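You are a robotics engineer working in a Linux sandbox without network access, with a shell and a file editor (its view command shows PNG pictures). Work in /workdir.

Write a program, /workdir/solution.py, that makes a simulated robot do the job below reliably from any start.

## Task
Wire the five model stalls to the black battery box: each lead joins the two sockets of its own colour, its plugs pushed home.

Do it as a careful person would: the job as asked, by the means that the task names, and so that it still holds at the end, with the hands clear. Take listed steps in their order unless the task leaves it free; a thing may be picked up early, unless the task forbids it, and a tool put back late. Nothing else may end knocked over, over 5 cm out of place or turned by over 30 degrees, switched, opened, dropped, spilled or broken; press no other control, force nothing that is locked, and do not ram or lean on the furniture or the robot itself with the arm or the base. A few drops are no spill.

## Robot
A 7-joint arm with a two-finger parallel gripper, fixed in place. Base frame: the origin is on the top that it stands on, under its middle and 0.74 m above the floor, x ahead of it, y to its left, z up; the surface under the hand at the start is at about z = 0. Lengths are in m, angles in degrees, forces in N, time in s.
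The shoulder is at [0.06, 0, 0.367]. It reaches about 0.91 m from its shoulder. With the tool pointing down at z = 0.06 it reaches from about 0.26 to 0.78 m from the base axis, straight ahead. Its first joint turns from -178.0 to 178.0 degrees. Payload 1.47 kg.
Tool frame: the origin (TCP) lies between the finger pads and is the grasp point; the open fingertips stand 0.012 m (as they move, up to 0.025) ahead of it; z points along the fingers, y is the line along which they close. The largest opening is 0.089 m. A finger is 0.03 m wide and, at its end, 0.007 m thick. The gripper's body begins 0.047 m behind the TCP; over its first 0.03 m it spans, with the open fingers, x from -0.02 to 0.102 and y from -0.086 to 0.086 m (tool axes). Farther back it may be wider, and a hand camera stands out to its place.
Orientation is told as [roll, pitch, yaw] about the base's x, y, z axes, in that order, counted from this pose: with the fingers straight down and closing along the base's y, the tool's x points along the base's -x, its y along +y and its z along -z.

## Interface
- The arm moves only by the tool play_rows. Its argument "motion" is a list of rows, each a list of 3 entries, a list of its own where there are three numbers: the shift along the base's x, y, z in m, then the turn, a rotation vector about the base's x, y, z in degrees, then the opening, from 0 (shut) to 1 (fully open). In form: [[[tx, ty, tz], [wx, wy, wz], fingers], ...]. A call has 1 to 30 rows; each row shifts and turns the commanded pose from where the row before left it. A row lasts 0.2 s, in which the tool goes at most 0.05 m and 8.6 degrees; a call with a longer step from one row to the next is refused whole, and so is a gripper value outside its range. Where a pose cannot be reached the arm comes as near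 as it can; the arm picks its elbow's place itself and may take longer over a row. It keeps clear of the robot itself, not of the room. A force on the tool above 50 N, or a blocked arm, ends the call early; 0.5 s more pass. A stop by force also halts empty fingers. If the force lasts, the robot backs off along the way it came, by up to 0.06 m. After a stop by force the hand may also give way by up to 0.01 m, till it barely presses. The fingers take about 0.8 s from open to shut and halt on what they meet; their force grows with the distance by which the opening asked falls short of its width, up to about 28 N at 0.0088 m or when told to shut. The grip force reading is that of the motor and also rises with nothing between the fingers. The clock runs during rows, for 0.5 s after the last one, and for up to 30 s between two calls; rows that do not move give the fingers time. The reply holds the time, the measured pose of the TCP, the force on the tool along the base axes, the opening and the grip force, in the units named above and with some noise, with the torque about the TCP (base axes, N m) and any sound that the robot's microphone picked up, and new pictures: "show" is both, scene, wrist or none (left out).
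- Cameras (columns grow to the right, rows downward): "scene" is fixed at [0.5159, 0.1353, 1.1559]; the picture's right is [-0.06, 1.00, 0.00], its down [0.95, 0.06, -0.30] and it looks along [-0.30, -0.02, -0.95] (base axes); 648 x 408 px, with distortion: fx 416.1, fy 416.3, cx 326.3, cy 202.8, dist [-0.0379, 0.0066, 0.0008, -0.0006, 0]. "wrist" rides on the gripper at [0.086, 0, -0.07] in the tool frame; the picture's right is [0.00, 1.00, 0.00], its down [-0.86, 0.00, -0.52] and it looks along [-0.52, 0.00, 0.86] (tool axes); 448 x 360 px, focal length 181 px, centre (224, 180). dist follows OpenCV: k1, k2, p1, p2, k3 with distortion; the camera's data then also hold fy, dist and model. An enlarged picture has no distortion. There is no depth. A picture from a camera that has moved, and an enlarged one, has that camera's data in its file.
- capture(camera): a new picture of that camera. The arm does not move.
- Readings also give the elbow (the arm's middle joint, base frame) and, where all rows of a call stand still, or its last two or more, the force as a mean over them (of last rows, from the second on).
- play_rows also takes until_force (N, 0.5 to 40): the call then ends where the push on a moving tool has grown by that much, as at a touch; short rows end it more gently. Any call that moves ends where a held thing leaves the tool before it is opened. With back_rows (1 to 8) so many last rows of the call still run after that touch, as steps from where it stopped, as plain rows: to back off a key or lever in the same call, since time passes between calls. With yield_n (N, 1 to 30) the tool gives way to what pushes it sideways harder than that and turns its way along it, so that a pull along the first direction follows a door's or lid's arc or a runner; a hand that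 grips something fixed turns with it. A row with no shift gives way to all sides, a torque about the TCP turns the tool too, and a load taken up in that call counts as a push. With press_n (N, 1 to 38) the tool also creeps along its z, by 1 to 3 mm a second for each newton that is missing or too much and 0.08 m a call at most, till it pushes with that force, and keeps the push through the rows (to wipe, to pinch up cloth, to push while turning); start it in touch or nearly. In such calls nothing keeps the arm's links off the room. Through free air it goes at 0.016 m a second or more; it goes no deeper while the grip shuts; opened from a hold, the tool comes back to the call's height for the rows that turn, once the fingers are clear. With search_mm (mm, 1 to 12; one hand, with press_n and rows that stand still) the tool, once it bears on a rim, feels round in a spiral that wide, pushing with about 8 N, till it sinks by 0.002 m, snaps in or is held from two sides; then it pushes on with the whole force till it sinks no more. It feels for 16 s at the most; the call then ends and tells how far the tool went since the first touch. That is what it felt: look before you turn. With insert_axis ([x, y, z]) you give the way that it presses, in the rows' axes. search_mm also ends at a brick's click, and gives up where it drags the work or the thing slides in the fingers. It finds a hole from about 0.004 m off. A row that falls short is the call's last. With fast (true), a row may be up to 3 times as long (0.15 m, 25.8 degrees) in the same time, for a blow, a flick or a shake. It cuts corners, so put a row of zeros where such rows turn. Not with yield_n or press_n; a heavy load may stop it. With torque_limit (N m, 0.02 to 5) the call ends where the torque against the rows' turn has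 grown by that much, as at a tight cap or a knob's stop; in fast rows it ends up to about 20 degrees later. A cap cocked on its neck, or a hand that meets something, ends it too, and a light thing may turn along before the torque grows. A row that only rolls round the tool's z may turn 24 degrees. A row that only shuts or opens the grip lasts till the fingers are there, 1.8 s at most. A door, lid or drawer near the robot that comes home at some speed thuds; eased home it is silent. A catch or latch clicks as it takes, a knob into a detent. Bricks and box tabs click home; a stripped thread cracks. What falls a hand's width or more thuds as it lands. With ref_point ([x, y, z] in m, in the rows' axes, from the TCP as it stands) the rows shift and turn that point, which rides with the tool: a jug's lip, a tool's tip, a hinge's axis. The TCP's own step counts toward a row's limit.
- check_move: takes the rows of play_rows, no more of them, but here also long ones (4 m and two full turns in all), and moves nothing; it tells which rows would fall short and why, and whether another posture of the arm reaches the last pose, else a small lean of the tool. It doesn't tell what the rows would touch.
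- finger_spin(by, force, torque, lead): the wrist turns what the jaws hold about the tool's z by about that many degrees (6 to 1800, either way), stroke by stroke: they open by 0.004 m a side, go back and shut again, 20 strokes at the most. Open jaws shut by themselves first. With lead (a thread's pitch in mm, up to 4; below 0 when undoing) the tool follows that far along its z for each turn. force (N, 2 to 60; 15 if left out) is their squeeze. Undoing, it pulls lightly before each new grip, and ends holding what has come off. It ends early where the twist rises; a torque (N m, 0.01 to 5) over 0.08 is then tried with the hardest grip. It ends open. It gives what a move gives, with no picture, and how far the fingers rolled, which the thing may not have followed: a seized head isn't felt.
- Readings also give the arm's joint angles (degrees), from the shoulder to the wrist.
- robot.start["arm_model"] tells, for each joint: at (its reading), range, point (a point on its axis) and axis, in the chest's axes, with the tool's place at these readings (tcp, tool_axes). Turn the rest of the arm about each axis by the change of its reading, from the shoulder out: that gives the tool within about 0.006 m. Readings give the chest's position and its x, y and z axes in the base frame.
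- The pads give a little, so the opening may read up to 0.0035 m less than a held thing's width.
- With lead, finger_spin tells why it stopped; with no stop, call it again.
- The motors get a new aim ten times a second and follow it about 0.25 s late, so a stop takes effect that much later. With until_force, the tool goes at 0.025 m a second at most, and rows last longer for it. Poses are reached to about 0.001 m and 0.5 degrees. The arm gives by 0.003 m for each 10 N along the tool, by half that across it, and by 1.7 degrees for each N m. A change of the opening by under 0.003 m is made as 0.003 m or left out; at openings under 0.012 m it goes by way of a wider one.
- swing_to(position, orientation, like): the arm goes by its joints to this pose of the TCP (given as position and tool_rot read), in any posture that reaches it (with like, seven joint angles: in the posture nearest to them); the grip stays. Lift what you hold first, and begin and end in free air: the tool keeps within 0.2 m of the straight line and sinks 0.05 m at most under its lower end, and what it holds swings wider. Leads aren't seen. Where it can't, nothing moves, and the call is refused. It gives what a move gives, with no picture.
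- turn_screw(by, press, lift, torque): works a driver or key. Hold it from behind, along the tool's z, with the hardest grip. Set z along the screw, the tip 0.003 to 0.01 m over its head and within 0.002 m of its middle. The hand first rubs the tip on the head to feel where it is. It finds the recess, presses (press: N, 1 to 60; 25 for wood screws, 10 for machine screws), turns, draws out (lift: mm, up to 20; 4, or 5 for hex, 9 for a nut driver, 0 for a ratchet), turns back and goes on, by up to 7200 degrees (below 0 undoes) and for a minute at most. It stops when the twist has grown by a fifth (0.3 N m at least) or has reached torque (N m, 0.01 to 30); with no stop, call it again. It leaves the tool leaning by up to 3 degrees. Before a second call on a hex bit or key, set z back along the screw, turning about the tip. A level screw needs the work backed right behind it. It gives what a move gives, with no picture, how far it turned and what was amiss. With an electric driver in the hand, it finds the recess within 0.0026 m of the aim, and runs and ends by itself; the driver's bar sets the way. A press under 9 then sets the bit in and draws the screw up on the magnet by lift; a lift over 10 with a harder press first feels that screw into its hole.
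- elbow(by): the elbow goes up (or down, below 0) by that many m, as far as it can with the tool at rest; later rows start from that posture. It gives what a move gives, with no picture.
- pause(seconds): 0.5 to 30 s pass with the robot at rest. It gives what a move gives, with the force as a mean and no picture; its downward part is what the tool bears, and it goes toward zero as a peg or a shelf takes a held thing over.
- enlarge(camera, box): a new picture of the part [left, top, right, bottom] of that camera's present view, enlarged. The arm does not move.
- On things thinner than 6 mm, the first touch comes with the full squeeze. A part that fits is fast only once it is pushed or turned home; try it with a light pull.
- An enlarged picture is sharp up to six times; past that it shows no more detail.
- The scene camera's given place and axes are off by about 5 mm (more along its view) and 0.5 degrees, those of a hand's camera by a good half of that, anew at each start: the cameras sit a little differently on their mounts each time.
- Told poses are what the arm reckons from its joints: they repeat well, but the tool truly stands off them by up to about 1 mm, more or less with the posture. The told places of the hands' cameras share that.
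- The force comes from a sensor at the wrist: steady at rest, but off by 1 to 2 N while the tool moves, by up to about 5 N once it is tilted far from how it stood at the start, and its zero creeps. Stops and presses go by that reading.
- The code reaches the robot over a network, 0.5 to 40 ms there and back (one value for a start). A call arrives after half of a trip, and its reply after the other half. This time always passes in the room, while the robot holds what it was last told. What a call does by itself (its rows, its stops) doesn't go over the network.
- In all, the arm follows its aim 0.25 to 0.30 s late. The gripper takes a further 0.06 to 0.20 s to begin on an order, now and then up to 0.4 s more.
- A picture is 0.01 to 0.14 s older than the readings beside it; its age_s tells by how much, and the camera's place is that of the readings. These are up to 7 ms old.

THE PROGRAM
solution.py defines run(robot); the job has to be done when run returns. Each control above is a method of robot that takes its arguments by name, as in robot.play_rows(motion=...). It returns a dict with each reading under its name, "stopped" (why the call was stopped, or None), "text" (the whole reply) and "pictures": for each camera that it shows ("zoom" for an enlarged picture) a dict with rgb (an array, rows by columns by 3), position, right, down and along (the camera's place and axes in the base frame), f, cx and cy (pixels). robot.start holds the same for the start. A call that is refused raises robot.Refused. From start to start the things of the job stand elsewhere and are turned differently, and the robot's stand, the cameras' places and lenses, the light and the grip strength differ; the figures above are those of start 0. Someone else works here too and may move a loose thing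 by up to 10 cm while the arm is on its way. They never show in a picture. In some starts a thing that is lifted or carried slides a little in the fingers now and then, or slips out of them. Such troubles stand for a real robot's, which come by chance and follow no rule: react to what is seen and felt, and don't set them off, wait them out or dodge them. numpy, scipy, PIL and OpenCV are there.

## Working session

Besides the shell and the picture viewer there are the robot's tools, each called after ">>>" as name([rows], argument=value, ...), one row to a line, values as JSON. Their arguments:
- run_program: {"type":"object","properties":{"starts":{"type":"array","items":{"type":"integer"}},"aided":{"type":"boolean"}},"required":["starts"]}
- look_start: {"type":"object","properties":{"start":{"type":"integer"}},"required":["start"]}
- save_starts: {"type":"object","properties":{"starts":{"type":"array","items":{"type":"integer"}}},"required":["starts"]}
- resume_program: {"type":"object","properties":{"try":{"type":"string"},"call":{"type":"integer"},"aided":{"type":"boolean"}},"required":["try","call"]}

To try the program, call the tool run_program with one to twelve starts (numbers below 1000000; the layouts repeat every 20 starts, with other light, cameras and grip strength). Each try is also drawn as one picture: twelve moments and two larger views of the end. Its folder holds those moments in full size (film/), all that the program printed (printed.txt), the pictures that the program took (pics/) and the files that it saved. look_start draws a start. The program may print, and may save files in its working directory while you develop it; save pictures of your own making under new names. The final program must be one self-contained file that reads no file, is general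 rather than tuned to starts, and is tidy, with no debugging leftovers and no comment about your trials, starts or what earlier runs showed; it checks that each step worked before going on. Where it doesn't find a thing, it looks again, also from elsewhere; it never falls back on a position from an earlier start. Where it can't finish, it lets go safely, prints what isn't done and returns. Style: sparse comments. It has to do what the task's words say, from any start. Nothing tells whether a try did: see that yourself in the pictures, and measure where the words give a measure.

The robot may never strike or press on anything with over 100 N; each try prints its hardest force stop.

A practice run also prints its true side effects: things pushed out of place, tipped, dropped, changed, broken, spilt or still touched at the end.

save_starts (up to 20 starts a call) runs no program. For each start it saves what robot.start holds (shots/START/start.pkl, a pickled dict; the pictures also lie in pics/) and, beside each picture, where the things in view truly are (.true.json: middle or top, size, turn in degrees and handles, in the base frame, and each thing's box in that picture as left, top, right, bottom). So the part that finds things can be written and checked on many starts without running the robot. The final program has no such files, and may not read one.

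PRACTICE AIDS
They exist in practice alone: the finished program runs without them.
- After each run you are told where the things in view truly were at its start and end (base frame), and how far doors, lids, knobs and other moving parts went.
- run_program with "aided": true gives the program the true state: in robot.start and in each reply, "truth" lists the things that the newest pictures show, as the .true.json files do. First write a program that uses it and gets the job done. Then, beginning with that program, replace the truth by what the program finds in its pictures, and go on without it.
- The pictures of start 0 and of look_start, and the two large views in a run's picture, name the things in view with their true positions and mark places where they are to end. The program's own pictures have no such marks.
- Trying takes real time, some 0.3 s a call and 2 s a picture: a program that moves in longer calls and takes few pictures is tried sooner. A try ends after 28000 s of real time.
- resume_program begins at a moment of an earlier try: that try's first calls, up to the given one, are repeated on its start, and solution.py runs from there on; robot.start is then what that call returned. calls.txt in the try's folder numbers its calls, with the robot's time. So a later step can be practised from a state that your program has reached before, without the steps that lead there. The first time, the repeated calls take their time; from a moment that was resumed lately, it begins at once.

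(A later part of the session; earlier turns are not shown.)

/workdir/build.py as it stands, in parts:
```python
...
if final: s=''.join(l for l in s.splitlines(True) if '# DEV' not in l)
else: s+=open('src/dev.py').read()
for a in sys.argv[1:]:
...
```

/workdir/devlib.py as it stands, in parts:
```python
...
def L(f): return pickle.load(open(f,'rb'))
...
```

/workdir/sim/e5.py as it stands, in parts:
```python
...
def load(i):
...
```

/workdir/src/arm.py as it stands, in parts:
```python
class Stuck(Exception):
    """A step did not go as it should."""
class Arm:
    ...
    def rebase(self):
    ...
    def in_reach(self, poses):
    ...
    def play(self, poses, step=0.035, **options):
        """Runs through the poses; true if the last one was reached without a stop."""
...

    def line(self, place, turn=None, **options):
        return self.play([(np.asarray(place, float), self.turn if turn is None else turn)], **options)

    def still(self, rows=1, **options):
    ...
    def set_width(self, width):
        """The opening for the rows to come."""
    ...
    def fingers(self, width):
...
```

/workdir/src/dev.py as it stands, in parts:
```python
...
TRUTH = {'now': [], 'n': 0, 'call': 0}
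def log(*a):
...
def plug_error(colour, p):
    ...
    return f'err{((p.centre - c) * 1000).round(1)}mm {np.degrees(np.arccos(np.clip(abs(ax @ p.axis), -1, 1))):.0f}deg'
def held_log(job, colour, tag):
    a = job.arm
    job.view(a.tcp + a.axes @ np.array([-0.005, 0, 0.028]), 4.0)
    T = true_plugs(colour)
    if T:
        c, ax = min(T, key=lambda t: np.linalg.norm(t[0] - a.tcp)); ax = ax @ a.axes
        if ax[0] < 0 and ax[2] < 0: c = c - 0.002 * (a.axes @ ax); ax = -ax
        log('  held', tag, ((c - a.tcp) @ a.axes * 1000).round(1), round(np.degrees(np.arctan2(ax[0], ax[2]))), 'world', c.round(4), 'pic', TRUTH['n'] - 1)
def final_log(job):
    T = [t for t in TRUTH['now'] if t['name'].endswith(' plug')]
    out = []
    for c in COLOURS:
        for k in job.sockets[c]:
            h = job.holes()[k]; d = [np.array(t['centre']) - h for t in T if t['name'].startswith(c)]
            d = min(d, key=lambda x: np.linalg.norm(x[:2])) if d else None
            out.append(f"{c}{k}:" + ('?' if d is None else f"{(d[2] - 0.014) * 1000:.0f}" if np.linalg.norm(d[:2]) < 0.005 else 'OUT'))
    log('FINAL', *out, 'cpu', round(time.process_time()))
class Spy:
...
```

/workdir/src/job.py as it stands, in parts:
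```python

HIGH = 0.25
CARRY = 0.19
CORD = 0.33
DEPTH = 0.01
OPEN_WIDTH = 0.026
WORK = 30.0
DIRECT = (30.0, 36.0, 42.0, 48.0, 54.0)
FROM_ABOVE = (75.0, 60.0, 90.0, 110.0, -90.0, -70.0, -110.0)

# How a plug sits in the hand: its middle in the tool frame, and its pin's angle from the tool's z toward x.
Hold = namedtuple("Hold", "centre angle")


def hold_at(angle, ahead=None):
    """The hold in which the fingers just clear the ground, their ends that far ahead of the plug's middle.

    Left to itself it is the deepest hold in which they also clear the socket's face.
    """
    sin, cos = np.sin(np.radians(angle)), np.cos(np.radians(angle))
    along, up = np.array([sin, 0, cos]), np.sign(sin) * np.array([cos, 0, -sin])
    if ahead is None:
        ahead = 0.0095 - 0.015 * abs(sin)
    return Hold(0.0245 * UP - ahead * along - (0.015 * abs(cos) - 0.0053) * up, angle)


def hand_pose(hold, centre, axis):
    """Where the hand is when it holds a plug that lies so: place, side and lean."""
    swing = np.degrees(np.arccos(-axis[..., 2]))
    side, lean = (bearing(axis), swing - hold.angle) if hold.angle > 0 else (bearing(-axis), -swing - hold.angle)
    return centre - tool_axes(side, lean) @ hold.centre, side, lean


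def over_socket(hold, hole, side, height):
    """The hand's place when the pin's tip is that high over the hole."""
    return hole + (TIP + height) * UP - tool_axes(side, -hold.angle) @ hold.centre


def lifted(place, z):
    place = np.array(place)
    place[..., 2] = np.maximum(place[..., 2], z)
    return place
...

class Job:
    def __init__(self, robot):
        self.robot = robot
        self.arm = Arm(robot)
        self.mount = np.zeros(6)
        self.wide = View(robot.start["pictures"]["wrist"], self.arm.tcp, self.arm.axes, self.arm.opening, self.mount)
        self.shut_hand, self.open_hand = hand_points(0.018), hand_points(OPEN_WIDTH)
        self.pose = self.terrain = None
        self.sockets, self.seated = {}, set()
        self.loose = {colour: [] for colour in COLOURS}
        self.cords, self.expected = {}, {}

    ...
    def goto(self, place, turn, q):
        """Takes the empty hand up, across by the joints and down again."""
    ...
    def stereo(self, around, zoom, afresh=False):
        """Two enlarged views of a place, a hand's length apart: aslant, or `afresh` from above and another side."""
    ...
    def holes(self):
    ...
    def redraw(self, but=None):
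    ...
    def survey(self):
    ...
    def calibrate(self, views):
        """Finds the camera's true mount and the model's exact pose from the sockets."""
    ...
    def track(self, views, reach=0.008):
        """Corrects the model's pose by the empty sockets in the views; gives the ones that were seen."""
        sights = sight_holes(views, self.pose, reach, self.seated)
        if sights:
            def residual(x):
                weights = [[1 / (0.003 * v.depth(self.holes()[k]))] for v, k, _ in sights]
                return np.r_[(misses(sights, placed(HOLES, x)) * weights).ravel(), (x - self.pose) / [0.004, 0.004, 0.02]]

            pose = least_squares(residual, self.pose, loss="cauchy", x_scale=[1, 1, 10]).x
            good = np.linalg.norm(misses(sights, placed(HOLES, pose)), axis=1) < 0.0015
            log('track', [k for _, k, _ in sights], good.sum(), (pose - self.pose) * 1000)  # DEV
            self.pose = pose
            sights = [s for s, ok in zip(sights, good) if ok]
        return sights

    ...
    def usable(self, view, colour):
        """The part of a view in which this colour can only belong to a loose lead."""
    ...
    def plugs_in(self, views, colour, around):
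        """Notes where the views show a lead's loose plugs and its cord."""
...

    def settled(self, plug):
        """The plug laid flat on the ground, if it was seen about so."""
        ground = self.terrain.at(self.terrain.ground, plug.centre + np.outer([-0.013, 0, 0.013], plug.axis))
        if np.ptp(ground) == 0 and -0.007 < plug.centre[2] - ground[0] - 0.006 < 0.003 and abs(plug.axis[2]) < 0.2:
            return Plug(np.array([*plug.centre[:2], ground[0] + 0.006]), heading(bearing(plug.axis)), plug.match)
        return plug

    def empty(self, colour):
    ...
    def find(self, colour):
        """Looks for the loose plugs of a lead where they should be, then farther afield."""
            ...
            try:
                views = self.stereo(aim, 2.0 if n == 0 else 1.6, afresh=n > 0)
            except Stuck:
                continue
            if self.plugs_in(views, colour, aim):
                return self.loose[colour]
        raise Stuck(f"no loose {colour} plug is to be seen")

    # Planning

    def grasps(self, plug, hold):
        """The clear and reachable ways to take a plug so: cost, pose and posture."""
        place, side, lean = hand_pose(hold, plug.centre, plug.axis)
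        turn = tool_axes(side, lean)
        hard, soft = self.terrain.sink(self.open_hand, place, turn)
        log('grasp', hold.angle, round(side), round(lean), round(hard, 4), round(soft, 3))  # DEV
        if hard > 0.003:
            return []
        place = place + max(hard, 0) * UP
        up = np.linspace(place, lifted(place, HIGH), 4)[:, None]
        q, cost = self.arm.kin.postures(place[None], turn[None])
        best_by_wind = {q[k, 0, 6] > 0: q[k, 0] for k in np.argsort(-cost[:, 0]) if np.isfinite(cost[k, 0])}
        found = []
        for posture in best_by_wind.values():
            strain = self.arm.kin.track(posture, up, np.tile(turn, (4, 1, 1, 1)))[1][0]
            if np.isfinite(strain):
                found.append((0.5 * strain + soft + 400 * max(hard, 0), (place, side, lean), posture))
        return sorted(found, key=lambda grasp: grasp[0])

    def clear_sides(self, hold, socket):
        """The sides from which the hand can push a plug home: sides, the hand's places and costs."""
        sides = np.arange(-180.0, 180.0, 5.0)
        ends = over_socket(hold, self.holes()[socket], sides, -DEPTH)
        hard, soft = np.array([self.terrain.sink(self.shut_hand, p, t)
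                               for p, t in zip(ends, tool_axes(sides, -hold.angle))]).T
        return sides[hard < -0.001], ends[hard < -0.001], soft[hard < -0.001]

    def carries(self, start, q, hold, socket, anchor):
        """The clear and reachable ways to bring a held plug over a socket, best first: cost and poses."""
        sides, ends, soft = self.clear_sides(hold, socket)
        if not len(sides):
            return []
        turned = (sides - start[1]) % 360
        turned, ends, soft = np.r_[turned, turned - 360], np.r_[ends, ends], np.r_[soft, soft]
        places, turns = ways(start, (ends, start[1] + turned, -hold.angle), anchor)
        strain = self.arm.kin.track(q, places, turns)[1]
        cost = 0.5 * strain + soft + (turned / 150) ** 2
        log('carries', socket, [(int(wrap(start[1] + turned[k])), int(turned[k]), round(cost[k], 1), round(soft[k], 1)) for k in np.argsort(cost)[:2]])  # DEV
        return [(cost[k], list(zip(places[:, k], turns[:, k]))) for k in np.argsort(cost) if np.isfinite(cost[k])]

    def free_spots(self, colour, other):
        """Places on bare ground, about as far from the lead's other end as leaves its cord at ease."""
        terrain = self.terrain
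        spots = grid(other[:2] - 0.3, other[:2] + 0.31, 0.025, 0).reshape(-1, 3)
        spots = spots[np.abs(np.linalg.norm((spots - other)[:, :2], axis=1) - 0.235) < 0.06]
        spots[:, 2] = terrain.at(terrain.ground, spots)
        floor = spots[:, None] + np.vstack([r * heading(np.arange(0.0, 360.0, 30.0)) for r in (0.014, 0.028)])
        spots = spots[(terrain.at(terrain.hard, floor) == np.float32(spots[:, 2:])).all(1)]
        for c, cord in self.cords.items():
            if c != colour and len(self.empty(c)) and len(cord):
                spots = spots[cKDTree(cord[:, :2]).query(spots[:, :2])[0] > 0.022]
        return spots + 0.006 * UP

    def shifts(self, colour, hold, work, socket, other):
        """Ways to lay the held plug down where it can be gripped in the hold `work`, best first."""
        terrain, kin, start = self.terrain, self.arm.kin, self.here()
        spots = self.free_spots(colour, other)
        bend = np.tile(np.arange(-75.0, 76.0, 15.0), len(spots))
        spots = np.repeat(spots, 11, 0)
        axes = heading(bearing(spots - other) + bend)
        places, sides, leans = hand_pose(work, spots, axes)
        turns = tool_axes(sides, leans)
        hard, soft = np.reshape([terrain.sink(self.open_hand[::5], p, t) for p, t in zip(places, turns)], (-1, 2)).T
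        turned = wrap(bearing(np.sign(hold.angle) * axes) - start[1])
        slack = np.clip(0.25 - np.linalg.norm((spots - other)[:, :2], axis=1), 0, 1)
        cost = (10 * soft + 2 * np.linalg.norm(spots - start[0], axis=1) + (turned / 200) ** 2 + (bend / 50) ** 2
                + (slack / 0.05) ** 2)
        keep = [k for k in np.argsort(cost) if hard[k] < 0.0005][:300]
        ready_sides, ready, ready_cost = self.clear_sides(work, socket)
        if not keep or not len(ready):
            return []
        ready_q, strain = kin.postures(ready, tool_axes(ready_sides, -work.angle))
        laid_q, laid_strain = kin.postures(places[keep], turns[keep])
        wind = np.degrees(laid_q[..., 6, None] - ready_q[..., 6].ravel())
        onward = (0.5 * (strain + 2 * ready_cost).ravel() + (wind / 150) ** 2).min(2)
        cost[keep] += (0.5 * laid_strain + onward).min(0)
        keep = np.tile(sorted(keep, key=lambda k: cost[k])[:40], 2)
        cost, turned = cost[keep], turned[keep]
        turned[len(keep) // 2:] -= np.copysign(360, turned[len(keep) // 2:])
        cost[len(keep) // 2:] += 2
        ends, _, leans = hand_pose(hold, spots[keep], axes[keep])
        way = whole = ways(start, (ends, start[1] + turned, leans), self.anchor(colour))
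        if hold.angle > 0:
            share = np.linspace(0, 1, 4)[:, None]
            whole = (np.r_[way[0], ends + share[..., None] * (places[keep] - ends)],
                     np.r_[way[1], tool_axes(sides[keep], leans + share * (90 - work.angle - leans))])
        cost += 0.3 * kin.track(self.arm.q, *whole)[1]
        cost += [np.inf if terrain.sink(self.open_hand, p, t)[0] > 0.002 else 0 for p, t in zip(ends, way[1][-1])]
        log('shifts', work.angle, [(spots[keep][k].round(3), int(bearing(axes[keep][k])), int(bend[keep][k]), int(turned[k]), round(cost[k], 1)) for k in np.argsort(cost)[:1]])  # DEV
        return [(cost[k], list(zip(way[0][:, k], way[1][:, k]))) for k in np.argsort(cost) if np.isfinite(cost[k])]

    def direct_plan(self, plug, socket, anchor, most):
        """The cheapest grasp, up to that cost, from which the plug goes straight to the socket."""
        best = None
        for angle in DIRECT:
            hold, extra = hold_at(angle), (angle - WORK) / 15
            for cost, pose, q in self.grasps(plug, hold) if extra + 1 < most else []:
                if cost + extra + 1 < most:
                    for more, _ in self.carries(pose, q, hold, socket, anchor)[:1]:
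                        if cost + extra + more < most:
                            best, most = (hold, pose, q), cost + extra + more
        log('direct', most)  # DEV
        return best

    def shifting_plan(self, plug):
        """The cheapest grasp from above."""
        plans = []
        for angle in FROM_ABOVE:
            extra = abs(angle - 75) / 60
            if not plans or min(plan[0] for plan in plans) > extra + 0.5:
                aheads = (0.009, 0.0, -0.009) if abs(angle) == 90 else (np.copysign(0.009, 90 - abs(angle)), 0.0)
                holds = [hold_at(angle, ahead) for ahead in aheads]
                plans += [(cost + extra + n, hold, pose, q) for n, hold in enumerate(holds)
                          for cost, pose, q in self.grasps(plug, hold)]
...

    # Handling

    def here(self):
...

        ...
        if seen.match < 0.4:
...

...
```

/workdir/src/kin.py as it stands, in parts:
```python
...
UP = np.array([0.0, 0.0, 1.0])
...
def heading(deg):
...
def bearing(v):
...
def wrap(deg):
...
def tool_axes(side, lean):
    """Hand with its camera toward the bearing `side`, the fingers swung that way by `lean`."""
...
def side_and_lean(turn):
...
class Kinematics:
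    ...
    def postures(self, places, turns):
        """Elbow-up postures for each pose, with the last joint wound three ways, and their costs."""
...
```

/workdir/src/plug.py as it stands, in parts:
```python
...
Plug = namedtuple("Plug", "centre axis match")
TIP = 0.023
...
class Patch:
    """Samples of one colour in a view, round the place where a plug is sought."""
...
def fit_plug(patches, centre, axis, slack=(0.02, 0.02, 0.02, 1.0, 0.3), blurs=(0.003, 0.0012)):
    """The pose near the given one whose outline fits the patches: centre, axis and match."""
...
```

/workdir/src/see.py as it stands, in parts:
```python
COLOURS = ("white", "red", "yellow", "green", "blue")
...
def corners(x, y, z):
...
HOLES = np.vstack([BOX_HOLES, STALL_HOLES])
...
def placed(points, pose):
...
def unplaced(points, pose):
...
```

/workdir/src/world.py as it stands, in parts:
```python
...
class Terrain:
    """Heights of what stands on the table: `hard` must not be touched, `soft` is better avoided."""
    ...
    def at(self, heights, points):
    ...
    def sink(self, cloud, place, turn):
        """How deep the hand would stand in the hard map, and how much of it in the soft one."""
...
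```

View /workdir/v/a.png

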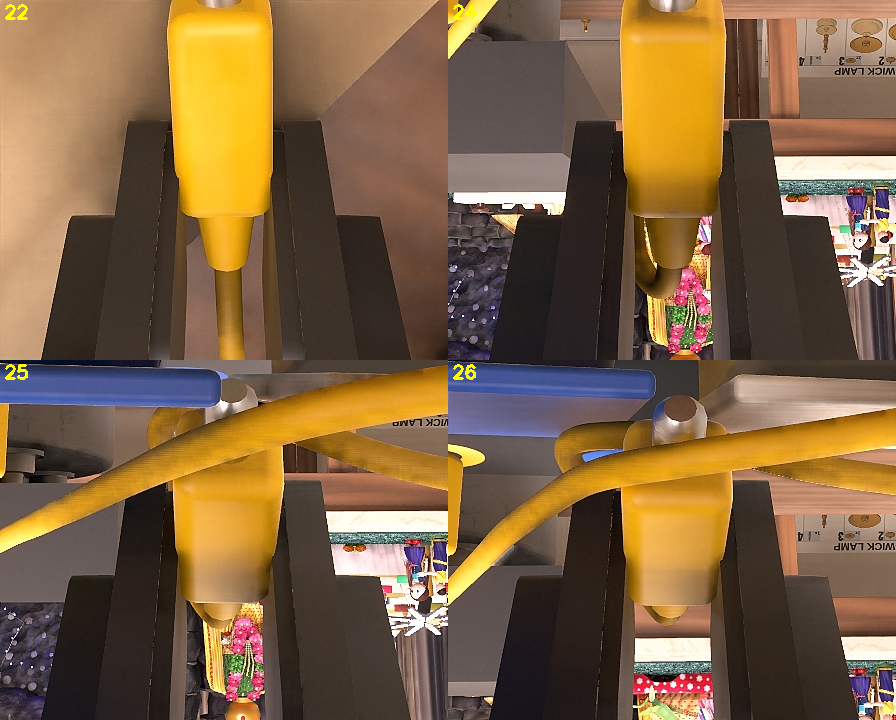

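```bash
cd /workdir && cat tr.py; python3 - <<'E'
import pickle,glob
for r in ('020_start0','020_start7'):
    last=None
    for f in sorted(glob.glob(f'runs/{r}/v*.pkl'))[:30]:
        p=pickle.load(open(f,'rb'))
        T=[t for t in p['truth'] or [] if 'plug' not in t['name'] and 'lead' not in t['name']]
        if f.endswith('v000.pkl'): print([t['name'] for t in p['truth']]); print(T[:1])
        m=[(t['name'][:12],t.get('centre'),t.get('yaw')) for t in T if 'model' in t['name'] or 'stall' in t['name']][:1]
        if m and m!=last: print(r,f[-8:],m); last=m
E
sed -n 78,118p runs/020_start0/log.txt | cut -c1-190
```

```text
import sys,pickle,glob,numpy as np
r,name=sys.argv[1],sys.argv[2]
last=None
for f in sorted(glob.glob(f'runs/{r}/v*.pkl')):
    t=pickle.load(open(f,'rb')).get('truth') or []
    cur=[(np.round(x['centre'],4).tolist(),x.get('tilt'),x.get('yaw')) for x in t if x['name']==name]
    if cur and cur!=last: print(f[-7:-4],cur); last=cur
['red lead', 'red plug', 'red plug', 'yellow lead', 'yellow plug', 'yellow plug', 'green lead', 'green plug', 'green plug', 'blue lead', 'blue plug', 'blue plug', 'white lead', 'white plug', 'white plug', 'model stall street']
[{'name': 'model stall street', 'centre': [0.275, -0.05, 0.04], 'size': [0.33, 0.21, 0.081], 'yaw': -90.0, 'tilt': 0, 'foot_top_z': [0.0, 0.081]}]
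020_start0 v000.pkl [('model stall ', [0.275, -0.05, 0.04], -90.0)]
020_start0 v023.pkl [('model stall ', [0.25, -0.057, 0.04], -98.0)]
['red lead', 'red plug', 'red plug', 'yellow lead', 'yellow plug', 'yellow plug', 'green lead', 'green plug', 'green plug', 'blue lead', 'blue plug', 'blue plug', 'white lead', 'white plug', 'white plug', 'model stall street']
[{'name': 'model stall street', 'centre': [0.265, 0.087, 0.04], 'size': [0.33, 0.21, 0.081], 'yaw': -90.0, 'tilt': 0, 'foot_top_z': [0.0, 0.081]}]
020_start7 v000.pkl [('model stall ', [0.265, 0.087, 0.04], -90.0)]
020_start7 v023.pkl [('model stall ', [0.247, 0.082, 0.04], -96.0)]
  # 48 play_ {'until_force': 16} 73.3 [0.2137, -0.1197, 0.0767] [  6  15 -48 158  31  45  -6] 0.012 [1.5, 0.7, -6.2]  stopped in row 9: the force on the tool changed by as much as was asked;
push 16 [ 0.7  1.1 -7.5] 
  # 49 play_ {'until_force': 26} 76.3 [0.2136, -0.1202, 0.074] [  5  16 -46 157  32  46  -8] 0.012 [0.6, 1.5, 0.3] snap stopped in row 13: the force on the tool changed by as much as was ask
push 26 [  0.6   0.6 -10.2] snap
  # 50 play_ {'until_force': 28} 78.6 [0.2136, -0.1202, 0.074] [  5  16 -46 157  32  46  -8] 0.012 [0.8, 1.5, 0.3]  stopped in row 9: the force on the tool changed by as much as was asked; t
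push 28 [  0.6   0.6 -10.2] snap
  # pic 18
  held pushed [-7.7  0.1 26.6] 31 world [ 0.205 -0.102  0.055] pic 18
  # 52 play_  79.6 [0.2135, -0.1201, 0.074] [  5  16 -46 158  32  45  -8] 0.0199 [0.8, 0.7, -0.5]  
  # 53 play_ {'until_force': 3} 82.9 [0.2283, -0.1525, 0.1343] [  7   2 -56 153  12  56   7] 0.0199 [0.7, 0.6, -0.9]  
  # 54 play_ {'until_force': 3} 88.1 [0.2283, -0.1522, 0.2498] [  0 -25 -48 147  -7  79  28] 0.0199 [0.8, 0.6, -0.7]  
===== yellow 88.1
  # 55 swing  90.1 [0.2357, -0.3493, 0.2697] [-61 -11  -2 138  -1  52 -18] 0.0199 [0.0, 0.1, -0.4]  
  # 56 play_  91.3 [0.2931, -0.2916, 0.2698] [-55 -14   4 142   1  52  -7] 0.0887 [0.1, 0.2, -0.2]  
  # pic 19
  # 58 play_  92.9 [0.1785, -0.405, 0.2694] [-64  -5 -10 132  -1  52 -28] 0.0887 [0.1, 0.1, -0.1]  
  # pic 20
plugs yellow [(array([ 0.281, -0.284,  0.019]), -151, -7, 0.92, 'err[ 0.1  1.3 -2.1]mm 2deg')]
grasp 90 -151 0 -0.0013 0.0
  # 60 swing  96.8 [0.3004, -0.273, 0.2498] [-64 -15  15 145   5  49  98] 0.0887 [0.1, 0.1, -0.3]  
  # 61 play_  98.3 [0.3005, -0.273, 0.0984] [-63  11  13 151  -7  19 107] 0.026 [-0.1, 0.2, -0.6]  
  # pic 21
sight [-0.  0.  0.] 1 0.96 err[ 0.1  1.3 -0.9]mm 5deg
  # 63 play_  99.8 [0.3006, -0.273, 0.046] [-59  22   7 149 -17  10 115] 0.026 [-0.1, -0.1, -0.2]  
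  # 64 play_ {'until_force': 3} 101.6 [0.3003, -0.2736, 0.0391] [-58  24   6 148 -18   8 115] 0.026 [-0.2, 0.2, 0.7]  stopped in row 6: the force on the tool changed by as much as was asked;
  # 65 play_  102.4 [0.3004, -0.2737, 0.0399] [-58  24   6 148 -17   8 115] 0.026 [-0.2, 0.1, -0.2]  
touch True [ 0.1 -0.5  0.7]
  # 66 play_  103.6 [0.3004, -0.2737, 0.0398] [-58  24   6 148 -17   8 115] 0.012 [-0.1, 0.2, -0.1]  
  # 67 play_  104.7 [0.3004, -0.2737, 0.0398] [-58  24   6 148 -17   8 115] 0.012 [-0.1, 0.0, -0.2]  
VAR yellow 90 -0.022 0.0 -45 grip 0.012 27.6
  # pic 22
  held gripped [23.4 -0.1 18.9] a 83.9 tilt 84 lean 0.1 world [0.281, -0.285, 0.021] pic 22
RES station [0.7 inf]
  # 70 play_  111.3 [0.2958, -0.1824, 0.1886] [-52  11  19 130  -9  77  -3] 0.012 [2.9, -2.9, -6.0]  
  # 71 play_  113.7 [0.294, -0.1618, 0.1372] [-44  22  22 130 -23  76  -5] 0.012 [0.0, -0.1, -1.6]  
  # pic 23
  # pic 24
  held over [22.5  0.2 18.4] a 86.4 tilt 41 lean -45.4 world [0.296, -0.162, 0.109] pic 24
  # 74 play_  115.1 [0.2894, -0.1617, 0.1097] [-44  26  22 130 -25  73  -3] 0.012 [-9.0, 1.4, 13.7]  
  # 75 play_  116.3 [0.2912, -0.1618, 0.1088] [-44  27  21 129 -25  74  -2] 0.012 [-14.2, 1.4, 15.5]  
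RES s 41 a 86 F -14.2 15.5
```

```bash
cd /workdir && cp -r src src_v2 && python3 - <<'E'
s=open('src/job.py').read()
keep=s[s.index('class Job:'):s.index('    # Planning')]
head='''

HIGH = 0.25
FLY = 0.56
CORD = 0.33
DEPTH = 0.01
HOVER = 0.065
OPEN_WIDTH = 0.024
FINGER_END = 0.0248
EAVE = np.array([0.0435, 0.0, 0.069])

# How a plug sits in the hand: its middle in the tool frame, and its pin's angle from the tool's z toward x.
Hold = namedtuple("Hold", "centre angle")


def pin_axis(angle):
    return np.array([np.sin(np.radians(angle)), 0.0, np.cos(np.radians(angle))])


def full_hold(angle):
    """The deepest hold in which the fingers just clear both the ground and the socket's face."""
    sin, _, cos = along = pin_axis(angle)
    return Hold(0.0245 * UP - (0.0095 - 0.015 * sin) * along - (0.015 * cos - 0.0053) * pin_axis(angle + 90), angle)


def corner_hold(angle):
    """The plug's rear end pinched in the fingers' corner, where a push on the pin can turn it."""
    return Hold(np.array([0.0095, 0.0, 0.0195]) + 0.013 * pin_axis(angle), angle)


def swing_of(plug):
    return np.degrees(np.arccos(-plug.axis[2]))


def hand_pose(hold, plug):
    """Where the hand is when it holds a plug that lies so: place and turn."""
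    turn = tool_axes(bearing(plug.axis), swing_of(plug) - hold.angle)
    return plug.centre - turn @ hold.centre, turn


def over_socket(hold, hole, side, height):
    """The hand's pose when the pin is upright, with its tip that high over the hole."""
    turn = tool_axes(side, -hold.angle)
    return hole + (TIP + height) * UP - turn @ hold.centre, turn


def lifted(place, z):
    place = np.array(place)
    place[..., 2] = np.maximum(place[..., 2], z)
    return place


def station(place, side, lean):
    """A stop on a held plug's way: its middle, and the hand's side and lean."""
    return np.r_[place, side, lean]


def windings(first):
    """A way's first station, counted so that the hand turns to the front one way round or the other."""
    return [station(first[:3], first[3] % 360 - wind, first[4]) for wind in (0, 360)]


'''
tail='''    # Planning

    def grasps(self, plug, hold):
        """The clear and reachable postures in which to take a plug so, with their costs."""
        place, turn = hand_pose(hold, plug)
        hard, soft = self.terrain.sink(self.open_hand, place, turn)
        log('grasp', round(hold.angle), np.round(side_and_lean(turn)), round(hard, 4), round(soft, 3))  # DEV
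        if hard > 0.003:
            return []
        up = np.linspace(place, lifted(place, HIGH), 4)[:, None]
        q, cost = self.arm.kin.postures(place[None], turn[None])
        best_by_wind = {q[k, 0, 6] > 0: q[k, 0] for k in np.argsort(-cost[:, 0]) if np.isfinite(cost[k, 0])}
        found = []
        for posture in best_by_wind.values():
            strain = self.arm.kin.track(posture, up, np.tile(turn, (4, 1, 1, 1)))[1][0]
            if np.isfinite(strain):
                found.append((0.5 * strain + min(soft, 2) + 400 * max(hard, 0), posture))
        return found

    def ranked(self, q, hold, ways):
        """Of some ways (cost, stations), the clear and reachable ones, best first: cost and the hand's poses."""
        if not ways:
            return []
        stations = np.array([way[1] for way in ways]).transpose(1, 0, 2)
        steps = np.concatenate([np.linspace(a, b, 5)[1:] for a, b in zip(stations, stations[1:])])
        turns = tool_axes(steps[..., 3], steps[..., 4])
        places = steps[..., :3] - turns @ hold.centre
        cost = np.array([way[0] for way in ways]) + 0.5 * self.arm.kin.track(q, places, turns)[1]
        found = [(cost[k], list(zip(places[:, k], turns[:, k]))) for k in np.argsort(cost) if np.isfinite(cost[k])]
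        found = [way for way in found[:12]
                 if all(self.terrain.sink(self.shut_hand[::3], *pose)[0] < -0.002 for pose in way[1][3:])]
        log('ways', len(ways), [(round(c, 1), np.round(side_and_lean(p[-1][1]))) for c, p in found[:2]], 'best', cost.min().round(1))  # DEV
        return found

    def front(self):
        return np.degrees(self.pose[2])

    def trail_side(self, colour, centre):
        """On which side of the model a lead is laid out: that of its socket in the box, else its own."""
        return np.sign(HOLES[self.sockets[colour][0], 1]) or np.sign(unplaced(centre, self.pose)[1])

    def clear_sides(self, hold, socket, best):
        """The sides from which the hand can push a plug home, with their costs."""
        found = []
        for side in best + np.arange(-120.0, 121.0, 10.0):
            pose = over_socket(hold, self.holes()[socket], self.front() + side, -DEPTH)
            hard, soft = self.terrain.sink(self.shut_hand, *pose)
            if hard < -0.001 and (socket < 5 or abs(side) > 45):
                found.append((min(soft, 2) + ((side - best) / 30) ** 2, self.front() + side))
        return sorted(found)[:8]

    def over_eave(self, colour):
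        return placed(EAVE + [0, HOLES[self.sockets[colour][1], 1], 0], self.pose)

    def layings(self, colour, hold, start):
        """Ways that lift a loose lead till it hangs free, lay it out beside the model and bring the plug in."""
        box = self.sockets[colour][0]
        out = self.trail_side(colour, start[:3])
        if hold.angle > 56:
            ends = [(0, station(lifted(self.over_eave(colour), 0.2), self.front(), 0))]
        else:
            ends = [(cost, station(self.holes()[box] + 0.15 * UP, side, -hold.angle))
                    for cost, side in self.clear_sides(hold, box, -30 * out)[:3]]
        ways = []
        for first in windings(start):
            top = station([max(first[0], 0.3), first[1], FLY], np.clip(first[3], -100, 100), 0)
            for n, (ahead, lean) in enumerate(((0.09, -30), (0.09, -10), (0.05, 0))):
                land = placed(np.array([ahead, 0.3 * out, 0]), self.pose)
                flight = [station(land + z * UP, self.front() - 45 * out, lean) for z in (FLY, 0.2)]
                ways += [(cost + n + (first[3] / 300) ** 2, [first, first + station(0.05 * UP, 0, 0), top, *flight, end])
                         for cost, end in ends]
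        return ways

    def fetchings(self, colour, start):
        """Ways that bring a lead's second plug over its stall, from behind so that the cord clears the roofs."""
        anchor, local = self.anchor(colour), unplaced(start[:3], self.pose)
        behind = placed(np.array([max(local[0], 0.13), local[1], 0.2]), self.pose) - anchor
        behind = anchor + behind * min(1, CORD / np.linalg.norm(behind))
        return [((first[3] / 150) ** 2, [first, first + station(0.05 * UP, 0, 0), station(behind, first[3] / 2, 0),
                                         station(lifted(self.over_eave(colour), 0.2), self.front(), 0)])
                for first in windings(start)]

    def carries(self, colour, hold, start, q):
        loose = self.anchor(colour) is None
        return self.ranked(q, hold, self.layings(colour, hold, start) if loose else self.fetchings(colour, start))

    def plan(self, colour, plugs):
        """The cheapest way to take one of a lead's loose plugs: plug, hold and posture."""
        choices = []
        for n, plug in enumerate(sorted(plugs, key=lambda p: abs(unplaced(p.centre, self.pose)[1]))):
            if self.anchor(colour) is None:
                choices += [(0.3 * n + (angle - 30) / 8, plug, full_hold(angle)) for angle in (30.0, 36.0, 42.0)]
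            choices += [(6 + 0.3 * n + lean / 12, plug, corner_hold(swing_of(plug) + lean)) for lean in (0, 10, 20)]
        best, most = None, 60.0
        for extra, plug, hold in sorted(choices, key=lambda choice: choice[0]):
            if extra + 1 < most:
                self.redraw(but=plug)
                start = station(plug.centre, bearing(plug.axis), swing_of(plug) - hold.angle)
                for cost, q in self.grasps(plug, hold):
                    for more, _ in self.carries(colour, hold, start, q)[:1] if extra + cost < most else []:
                        if extra + cost + more < most:
                            best, most = (plug, hold, q), extra + cost + more
        if best is None:
            raise Stuck(f"the {colour} plug lies out of the fingers' reach")
        self.redraw(but=best[0])
        log('PLAN', best[0].centre.round(3), round(best[1].angle), np.degrees(best[2]).round(), round(most, 1))  # DEV
        return best

    # Handling

    def here(self):
        arm = self.arm
        return station(arm.place + arm.turn @ self.hold.centre, *side_and_lean(arm.turn))

    def sight(self, colour, plug, hold, q):
        """Brings the open hand over a plug and measures its pose from two close views."""
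        arm = self.arm
        place, turn = hand_pose(hold, plug)
        for height in (0.06, 0.09, 0.12, 0.16):
            spots = [place + height * UP + way * 0.04 * turn[:, 1] for way in (-1, 1)]
            if all(self.terrain.sink(self.open_hand, spot, turn)[0] < -0.015 for spot in spots):
                break
        arm.set_width(OPEN_WIDTH)
        if not self.goto(place + height * UP, turn, q):
            raise Stuck(f"the hand cannot be brought over the {colour} plug")
        patches = []
        for spot in spots:
            if arm.line(spot):
                view = self.view(plug.centre, 2.5)
                patches.append(Patch(view, view.tints[colour], self.usable(view, colour), plug.centre))
        if not arm.line(place + height * UP) or not patches:
            raise Stuck(f"the hand was stopped over the {colour} plug")
        seen = fit_plug(patches, plug.centre, plug.axis, blurs=(0.006, 0.003, 0.0012))
        log('SIGHT', ((seen.centre - plug.centre) * 1000).round(1), round(wrap(bearing(seen.axis) - bearing(plug.axis))), 'slope', round(90 - swing_of(seen)), round(seen.match, 2), plug_error(colour, seen))  # DEV
        if seen.match < 0.4:
            raise Stuck(f"the {colour} plug is no longer where it was seen")
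        return self.settled(seen, 0.002, 0.08)

    def pick(self, colour, plug, hold, q):
        """Comes down on a plug, feels for the ground and shuts."""
        arm = self.arm
        seen = self.sight(colour, plug, hold, q)
        if hold.angle > 56:
            hold = corner_hold(hold.angle + swing_of(seen) - swing_of(plug))
        place, turn = hand_pose(hold, seen)
        hard = self.terrain.sink(self.open_hand, place, turn)[0]
        low = place + np.clip(hard, 0, 0.002) * UP
        if hard > 0.005:
            self.loose[colour] = [seen]
            raise Stuck(f"there is no room round the {colour} plug")
        if not arm.play([(low + z * UP, turn) for z in (0.045, 0.018)], step=0.02):
            raise Stuck(f"the hand was stopped over the {colour} plug")
        touched = not arm.line(low - 0.003 * UP, step=0.003, until_force=3)
        arm.line(arm.place + 0.0008 * UP if touched else low)
        log('touch', touched, ((arm.tcp - place) * 1000).round(1))  # DEV
        if not 0.0095 < arm.fingers(0.0) < 0.0135:
            raise Stuck(f"the fingers missed the {colour} plug")
        self.hold = hold._replace(centre=hold.centre - (arm.tcp[2] - place[2]) * turn[2])
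        self.measure(colour)

    def measure(self, colour):
        """Sees how the plug sits in the fingers."""
        arm = self.arm
        if arm.opening < 0.009:
            raise Stuck(f"the {colour} plug slipped out of the fingers")
        view = self.view(arm.tcp + arm.axes @ (self.hold.centre + 0.003 * pin_axis(self.hold.angle)), 3.3)
        self.hold = true_hold(self, colour, view)  # DEV

    def follow(self, colour, ways, gently):
        """Runs along the best way that is in the arm's reach; `gently` stops where the cord pulls."""
        arm = self.arm
        for _, poses in ways[:6]:
            if arm.in_reach(poses):
                done = arm.feel_along(poses) if gently else arm.play(poses)
                if arm.opening < 0.009:
                    raise Stuck(f"the {colour} plug slipped out of the fingers")
                if not done:
                    raise Stuck(f"the arm was held back on its way with the {colour} plug")
                return
        raise Stuck(f"the arm finds no way with the {colour} plug")

    def check_model(self, around):
        if not self.track([self.view(around, 1.6)]):
            if not self.track([self.view()], 0.02):
                log('LOST MODEL')  # DEV

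    def tip_down(self, colour):
        """Turns the plug in the fingers till it points nearly along them, by pushing its pin against a roof's edge."""
        arm = self.arm
        self.check_model(self.holes()[self.sockets[colour][1]])
        edge, out, lean = self.over_eave(colour), heading(self.front()), -40.0

        def pose(angle, lean, gap, below):
            """The pin's end stands `gap` before the edge and that far below it, the plug turned to `angle`."""
            turn = tool_axes(self.front(), lean)
            pivot = self.hold.centre - 0.0135 * pin_axis(self.hold.angle)
            return edge - gap * out - below * UP - turn @ (pivot + 0.034 * pin_axis(angle)), turn

        while lean < -20 and self.terrain.sink(self.shut_hand, *pose(self.hold.angle, lean, -0.01, 0))[0] > 0.05:
            lean += 5
        for _ in range(3):
            lean = max(lean, 10 - self.hold.angle)
            above = pose(self.hold.angle, lean, 0.009, -0.03)
            way = [self.here(), station(above[0] + above[1] @ self.hold.centre, self.front(), lean)]
            self.follow(colour, self.ranked(arm.q, self.hold, [(0, way)]), True)
            self.measure(colour)
            if not arm.feel_along([pose(self.hold.angle, lean, 0.009, below) for below in (-0.02, 0.007)]):
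                raise Stuck(f"the {colour} plug met something before the roof")
            arc = np.linspace([self.hold.angle, lean, 0.0025, 0.007], [8.0, -16.0, 0.0025, 0.003], 6)
            arm.play([pose(*step) for step in arc], step=0.003, until_force=9)
            log('PIVOT', arm.state['ft_force'], arm.state['stopped'] is not None)  # DEV
            self.hold = Hold(self.hold.centre + 0.0135 * (pin_axis(15.0) - pin_axis(self.hold.angle)), 15.0)
            arm.play([(arm.place - 0.005 * out + z * UP, arm.turn) for z in (0, 0.03)], step=0.008)
            self.measure(colour)
            if self.hold.angle < 33:
                return
        raise Stuck(f"the {colour} plug would not turn in the fingers")

    def approach(self, colour, socket):
        """From over the roof's edge to over a socket, the camera turned the way the cord runs."""
        box, stall = self.sockets[colour]
        best = 60 * np.sign(HOLES[stall, 1] - HOLES[box, 1] + 1e-6) if socket == stall else -30 * np.sign(HOLES[box, 1])
        start, end = self.here(), self.holes()[socket] + (TIP + HOVER) * UP
        top = station(lifted(start[:3], end[2]), *start[3:])
        ways = [(cost, [start, top, station(end, side, -self.hold.angle)])
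                for cost, side in self.clear_sides(self.hold, socket, best)]
        self.follow(colour, self.ranked(self.arm.q, self.hold, ways), True)

    def push_home(self, touch):
        """Feels the pin into the hole and pushes till the plug has snapped in and goes no farther."""
        arm = self.arm
        arm.heard = ""
        arm.line(touch - 0.006 * UP, step=0.002, until_force=6)
        log('contact', ((arm.tcp - touch) * 1000).round(1), arm.heard)  # DEV
        if arm.tcp[2] > touch[2] - 0.002:
            reply = arm.still(10, press_n=10, search_mm=4, insert_axis=[0, 0, -1])
            arm.rebase()
            log('SEARCH', ((arm.tcp - touch) * 1000).round(1), arm.heard, str(reply["stopped"])[:90])  # DEV
            if arm.tcp[2] > touch[2] - 0.0025 or np.linalg.norm((arm.tcp - touch)[:2]) > 0.006:
                return False
        force = 20
        while force < 40:
            before, snapped = arm.tcp[2], "snap" in arm.heard
            arm.line(np.array([*arm.place[:2], touch[2] - 0.014 - force / 4000]), step=0.001, until_force=force)
            arm.rebase()
            log('push', force, ((arm.tcp - touch) * 1000).round(1), arm.heard)  # DEV
            if snapped and before - arm.tcp[2] < 0.0007:
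                return True
            force += 2 if "snap" in arm.heard else 8
        return "snap" in arm.heard

    def plug_in(self, colour, socket):
        """From high over the socket; true if the plug is home, else the hand is up again with it."""
        arm = self.arm
        side = side_and_lean(arm.turn)[0]
        self.check_model(self.holes()[socket])
        hover = over_socket(self.hold, self.holes()[socket], side, HOVER)
        if np.linalg.norm(hover[0] - arm.place) > 0.004:
            if not arm.feel_along([hover]):
                raise Stuck("the hand was stopped over the socket")
            self.check_model(self.holes()[socket])
        self.measure(colour)
        touch, turn = over_socket(self.hold, self.holes()[socket], side, 0.0)
        way = [touch + HOVER * UP, touch + 0.012 * UP]
        if socket < 5 and self.seated:
            # Circling on the way down sheds the cords that lie over the socket.
            way[1:] = [touch + 0.016 * heading(a) + max(0.003, HOVER - a / 30000) * UP for a in np.arange(0.0, 2300.0, 60.0)]
            way.append(touch + 0.003 * UP)
        if not arm.play([(place, turn) for place in way], step=0.02):
            raise Stuck("the hand was stopped over the socket")
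        self.measure(colour)
        touch, turn = over_socket(self.hold, self.holes()[socket], side, 0.0)
        arm.line(touch + 0.004 * UP, turn)
        home = self.push_home(touch)
        self.measure(colour)  # DEV
        if not home:
            arm.line(touch + HOVER * UP, step=0.004)
        return home

    def withdraw(self):
        """Opens, and draws the hand back along its fingers and up, minding the cords."""
        arm = self.arm
        arm.fingers(0.02)
        self.hold = None
        back = arm.place - 0.07 * arm.turn[:, 2]
        if not arm.feel_along([(back, arm.turn)]):
            log('HOOKED', arm.state['ft_force'])  # DEV
        self.view(arm.tcp + 0.1 * arm.turn[:, 2], 3.5)  # DEV
        if not arm.feel_along([(lifted(back, HIGH), arm.turn)]):
            log('HOOKED', arm.state['ft_force'])  # DEV
            self.robot.enlarge(camera='scene', box=[130, 120, 500, 340])  # DEV

    def put_down(self, colour):
        """Lays the held plug down beside the model."""
        arm, start = self.arm, self.here()
        out = self.trail_side(colour, start[:3])
        spot = placed(np.array([0.03, 0.27 * out, 0.0]), self.pose)
        side, lean = self.front() + 70 * out, np.clip(90 - self.hold.angle, -20, 20)
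        spot[2] = self.terrain.at(self.terrain.hard, spot) + 0.005
        self.expected[colour] = spot
        if start[2] > 0.05:
            ways = [(abs(first[3] - side) / 100, [first, station(lifted(first[:3], 0.2), *first[3:]),
                                                  station(lifted(spot, 0.2), side, lean),
                                                  station(spot + 0.04 * UP, side, lean)]) for first in windings(start)]
            self.follow(colour, self.ranked(arm.q, self.hold, ways), True)
            arm.line(arm.place - 0.05 * UP, step=0.004, until_force=2.5)

    def step(self, colour):
        """Takes one loose plug of a lead to its socket: the first to the box, the second to the stall."""
        socket, anchor = min(self.empty(colour)), self.anchor(colour)
        self.pick(colour, *self.plan(colour, self.find(colour)))
        start = self.here()
        self.loose[colour] = []
        self.expected[colour] = placed(np.array([0.03, 0.29 * self.trail_side(colour, start[:3]), 0]), self.pose)
        self.follow(colour, self.carries(colour, self.hold, start, self.arm.q), anchor is not None)
        if self.hold.angle > 56:
            self.tip_down(colour)
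            self.approach(colour, socket)
        if not (self.plug_in(colour, socket) or self.plug_in(colour, socket)):
            raise Stuck(f"the {colour} plug did not go home")
        self.seated.add(socket)
        self.hold = None

    def order(self):
        """Nearest leads first, so that none is dragged over another; those that cross the model come last."""
        across = {c: unplaced(self.expected[c], self.pose)[1] if c in self.expected else 1.0 for c in COLOURS}
        return sorted(COLOURS, key=lambda c: (across[c] * HOLES[self.sockets[c][0], 1] < 0, abs(across[c])))

    def work(self):
        self.calibrate(self.survey())
        for board in sorted(self.terrain.boards, key=lambda b: -b[:, 1].mean()):
            middle = np.array([*board.mean(0), 0.0])
            for afresh in (False, True):
                views = self.stereo(middle, 1.6, afresh)
                for colour in COLOURS:
                    if len(self.loose[colour]) < 2:
                        self.plugs_in(views, colour, middle)
                here = [c for c in self.expected if np.linalg.norm(self.expected[c] - middle) < 0.2]
                if len(here) >= round(cv2.contourArea(np.float32(board)) / 0.025):
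                    break
        for colour in self.order():
            tries = 0
            while self.empty(colour) and tries < 3:
                log('=====', colour, self.empty(colour), self.arm.state['time'])  # DEV
                try:
                    self.step(colour)
                except Stuck as trouble:
                    tries += 1
                    print(trouble)
                    log('STUCK', trouble)  # DEV
                    self.robot.enlarge(camera='scene', box=[130, 120, 500, 340])  # DEV
                    if self.hold and self.arm.opening > 0.009:
                        try:
                            self.put_down(colour)
                        except Stuck as trouble:
                            log('STUCK2', trouble)  # DEV
                            print(trouble)
                if self.arm.place[2] < HIGH - 0.005 or self.arm.grip == 0:
                    self.withdraw()


def run(robot):
    robot = Spy(robot)  # DEV
    job = Job(robot)
    try:  # DEV
        job.work()  # DEV
    except Exception:  # DEV
        import traceback; log('CRASH', traceback.format_exc())  # DEV
    job.stereo(np.array([*job.pose[:2], 0]), 1.8)  # DEV
    final_log(job)  # DEV
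    print("seated", len(job.seated))
'''
keep=keep.replace("self.pose = self.terrain = None","self.pose = self.terrain = self.hold = None")
keep=keep.replace('''    def settled(self, plug):
        """The plug laid flat on the ground, if it was seen about so."""''','''    def settled(self, plug, height=0.005, slope=0.2):
        """The plug laid flat on the ground, if it was seen so within that height and slope."""''')
keep=keep.replace("if np.ptp(ground) == 0 and -0.007 < plug.centre[2] - ground[0] - 0.006 < 0.003 and abs(plug.axis[2]) < 0.2:","if np.ptp(ground) == 0 and -1.4 < (plug.centre[2] - ground[0] - 0.006) / height < 0.6 and abs(plug.axis[2]) < slope:")
keep=keep.replace("(pose - self.pose) * 1000)  # DEV","((pose - self.pose) * 1000).round(1), model_error(pose))  # DEV")
open('src/job.py','w').write(head+keep+tail)
a=open('src/arm.py').read()
a=a.replace('''    def line(self, place''','''    def feel_along(self, poses, force=3.5):
        """Goes slowly through the poses; false where something holds the hand back twice over."""
        return all(self.play([pose], until_force=force) or self.play([pose], until_force=force) for pose in poses)

    def line(self, place''')
open('src/arm.py','w').write(a)
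d=open('src/dev.py').read()
d=d.replace('def final_log','''def model_error(pose):
    for t in TRUTH['now']:
        if t['name'].startswith('model'):
            return f"merr{((pose[:2] - t['centre'][:2]) * 1000).round(1)} {np.degrees(pose[2]) - t['yaw'] - 90:.1f} at {t['centre'][:2]}"
    return ''
def true_hold(job, colour, view):
    a = job.arm
    T = [t for t in TRUTH['now'] if t['name'] == colour + ' plug']
    if not T: return job.hold
    t = min(T, key=lambda t: np.linalg.norm(np.array(t['centre']) - a.tcp))
    side, lean = side_and_lean(a.axes)
    ang = min([t['tilt'] - lean, -t['tilt'] - lean], key=lambda x: abs(x - job.hold.angle))
    c = (np.array(t['centre']) - a.tcp) @ a.axes + 0.001 * pin_axis(ang)
    log('  HELD', colour, (c * 1000).round(1), 'a', round(ang, 1), 'guess', (job.hold.centre * 1000).round(1), round(job.hold.angle, 1), 'lean', round(lean, 1), 'world', t['centre'], 'pic', TRUTH['n'] - 1)
    return Hold(c * [1, 0, 1], ang)
def final_log''')
d=d[:d.index('def held_log')]+d[d.index('def model_error'):]
open('src/dev.py','w').write(d)
E
python3 build.py; ls shots | head -30; ls runs/020_start4 | head; head -34 runs/020_start4/log.txt | grep -v "^  #" | cut -c1-220
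```

```text
1331 lines
0
1
10
11
12
13
14
15
16
17
18
19
2
3
4
5
6
7
8
9
calls.txt
film
film.png
log.txt
pics
printed.txt
solution.py
v000.pkl
v001.pkl
v002.pkl
model [0.328 0.048 0.   ] 0.6887549
calibrate 41 [-0.0009  0.0029 -0.0005 -0.0017 -0.0003  0.0051  0.3325  0.0483  0.0182] [0.2686 0.7633 1.0159]
sockets {'white': (3, 5), 'red': (2, 9), 'yellow': (1, 8), 'green': (4, 7), 'blue': (0, 6)}
plugs yellow [(array([ 0.169, -0.228,  0.02 ]), -171, 5, 0.89, 'err[3.7 0.1 0.3]mm 5deg'), (array([ 0.163, -0.187,  0.021]), -171, 4, 0.87, 'err[ 3.2 -0.5  0.5]mm 5deg')]
plugs green [(array([ 0.179, -0.311,  0.02 ]), -172, 4, 0.94, 'err[2.9 0.1 0.2]mm 4deg'), (array([ 0.173, -0.27 ,  0.02 ]), -172, 4, 0.93, 'err[2.5 0.6 0.1]mm 4deg')]
plugs white [(array([0.207, 0.261, 0.02 ]), -180, 8, 0.93, 'err[ 1.9  0.6 -0.4]mm 8deg'), (array([0.205, 0.303, 0.02 ]), -179, 7, 0.9, 'err[2.1 0.6 0.2]mm 7deg')]
plugs red [(array([0.199, 0.383, 0.016]), -179, -8, 0.84, 'err[ 0.1  0.7 -3.9]mm 9deg'), (array([0.201, 0.34 , 0.016]), -177, -8, 0.83, 'err[-0.2  0.2 -4.3]mm 8deg')]
===== yellow 32.8
```

```bash
cd /workdir && cat > t15.py <<'E'
exec(open('devlib.py').read())
import json
def mock(n):
    st=L(f'shots/{n}/start.pkl'); T=json.load(open(glob.glob(f'shots/{n}/pics/*scene*.true.json')[0]))
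    T=T if isinstance(T,list) else T.get('things') or list(T.values())[0]
    class R: start=st
    j=Job(R); m=[t for t in T if t['name'].startswith('model')][0]
    j.pose=np.array([*m['centre'][:2],np.radians(m['yaw']+90)])
    t=Terrain.__new__(Terrain); t.clutter=np.zeros(np.int32(np.round((t.HIGH-t.LOW)/t.CELL)),np.float32); t.clutter[int((0.63+.3)/.002):]=2
    t.boards=[placed(corners((-b['size'][0]/2,b['size'][0]/2),(-b['size'][1]/2,b['size'][1]/2),[0]),(*b['centre'][:2],np.radians(b['yaw'])))[:,:2] for b in T if 'board' in b['name']]
    j.terrain=t; j.sockets={'white': (3, 5), 'red': (2, 9), 'yellow': (1, 8), 'green': (4, 7), 'blue': (0, 6)}
    for c in COLOURS:
        j.loose[c]=[Plug(np.array(p['centre']),heading(p['yaw']-90.),1) for p in T if p['name']==c+' plug']
        if j.loose[c]: j.expected[c]=np.mean([p.centre for p in j.loose[c]],0)
    j.redraw(); return j
def one(n):
    global log
    j=mock(n); out=[f'{n} {j.pose.round(2)}']
    for c in j.order():
        if not j.loose[c]: out.append(c[0]+':?'); j.seated|=set(j.sockets[c]); continue
        last=[]; log=lambda *a:last.append(a) if a[0]=='PLAN' else None
        t0=time.time()
        try: p,h,q=j.plan(c,j.loose[c]); s=f'{c[0]}:{h.angle:.0f}/{last[-1][-1]}'
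        except Stuck: s=c[0]+':X'
        j.seated.add(j.sockets[c][0]); j.loose[c]=[]
        w=j.trail_side(c,j.expected[c]); B=Plug(placed(np.array([.04,.29*w,.02]),j.pose),heading(55.*w),1)
        try:
            p,h,q=j.plan(c,[B]); s+=f' {last[-1][-1]}'
            k=j.sockets[c][1]; edge=j.over_eave(c); turn=tool_axes(j.front(),-40.); pl=edge+.02*UP-turn@corner_hold(90.).centre
            cost=j.arm.kin.postures(pl[None],turn[None])[1].min(); s+=f' p{cost:.1f}/{j.terrain.sink(j.shut_hand,pl,turn)[0]>0:d}'
            box=j.sockets[c][0]; s+=' s%d'%j.clear_sides(Hold(np.array([.013,0,.032]),18.),k,60*np.sign(HOLES[k,1]-HOLES[box,1]))[0][1]
        except Stuck: s+=' X'
        j.seated.add(j.sockets[c][1]); out.append(s)
    return ' | '.join(out)+f' t{time.time()-t0:.1f}'
if __name__=='__main__':
    from multiprocessing import Pool
    for r in Pool(2).imap(one,range(20)): print(r,flush=True)
E
OMP_NUM_THREADS=1 python3 t15.py
```

```text
multiprocessing.pool.RemoteTraceback: 
"""
Traceback (most recent call last):
  File "/workdir/t15.py", line 18, in one
    j=mock(n); out=[f'{n} {j.pose.round(2)}']
  File "/workdir/t15.py", line 7, in mock
    j=Job(R); m=[t for t in T if t['name'].startswith('model')][0]
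                ~~~~~~~~~~~~~~~~~~~~~~~~~~~~~~~~~~~~~~~~~~~~~~~^^^
IndexError: list index out of range
"""

The above exception was the direct cause of the following exception:

Traceback (most recent call last):
  File "/workdir/t15.py", line 37, in <module>
    for r in Pool(2).imap(one,range(20)): print(r,flush=True)
             ~~~~~~~~~~~~^^^^^^^^^^^^^^^
IndexError: list index out of range
```

```bash
cd /workdir && python3 - <<'E'
import json,glob
for n in (0,1,4):
  for f in sorted(glob.glob(f'shots/{n}/pics/*.true.json')):
    T=json.load(open(f)); print(f,type(T), [t['name'] for t in T] if isinstance(T,list) else T.keys())
T=json.load(open(glob.glob('shots/4/pics/*scene*.true.json')[0])); print([t for t in T if 'board' in t['name'] or t['name']=='red plug'])
E
grep -h "^calibrate" runs/01[4-9]*/log.txt runs/020*/log.txt | wc -l; sed -n 1,30p t_kin.py | cut -c1-200
```

```text
shots/0/pics/000_scene.true.json <class 'dict'> dict_keys(['time_s', 'things'])
shots/0/pics/000_wrist.true.json <class 'dict'> dict_keys(['time_s', 'things'])
shots/1/pics/000_scene.true.json <class 'dict'> dict_keys(['time_s', 'things'])
shots/1/pics/000_wrist.true.json <class 'dict'> dict_keys(['time_s', 'things'])
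shots/4/pics/000_scene.true.json <class 'dict'> dict_keys(['time_s', 'things'])
shots/4/pics/000_wrist.true.json <class 'dict'> dict_keys(['time_s', 'things'])
40
import sys; sys.path.insert(0,'src')
from kin import *
import pickle,time
st=pickle.load(open('shots/0/start.pkl','rb'))
K=Kinematics(st)
np.set_printoptions(precision=3,suppress=True,linewidth=160)
print(K.forward(np.radians([[14.3, 21.4, 9.5, 133.1, 17.9, 83.2, -167.3]]))[:3], axes_of([0,0,0,0.4,60.2]))
def track(q,a,b,n=25):
    q=np.tile(q,(len(b),1)); worst=np.zeros(len(b))
    for t in np.linspace(0,1,n)[1:]:
        q,e,pts=K.follow(q,a+(b-a)*t,settle=0.05); worst=np.maximum(worst,e)
    return q,worst,pts
q0=np.radians([14.3, 21.4, 9.5, 133.1, 17.9, 83.2, -167.3]); a=np.array([0.225,0.164,0.16,0,60])
for S in ([0.206,0.0,0.073],[0.17,0.09,0.073],[0.286,-0.05,0.057],[0.286,0.08,0.057]):
    phis=np.arange(-150,151,30.)
    b=np.array([np.r_[S+0.0195*heading(p),p-180,-30] for p in phis])
    t=time.time(); q,w,pts=track(q0,a,b); print(S,time.time()-t)
    for p,qq,ww,pp in zip(phis,q,w,pts): print(p,np.degrees(qq).round(0),round(ww,4),pp[3],pp[5])Traceback (most recent call last):
  File "<stdin>", line 5, in <module>
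TypeError: string indices must be integers, not 'str'
```

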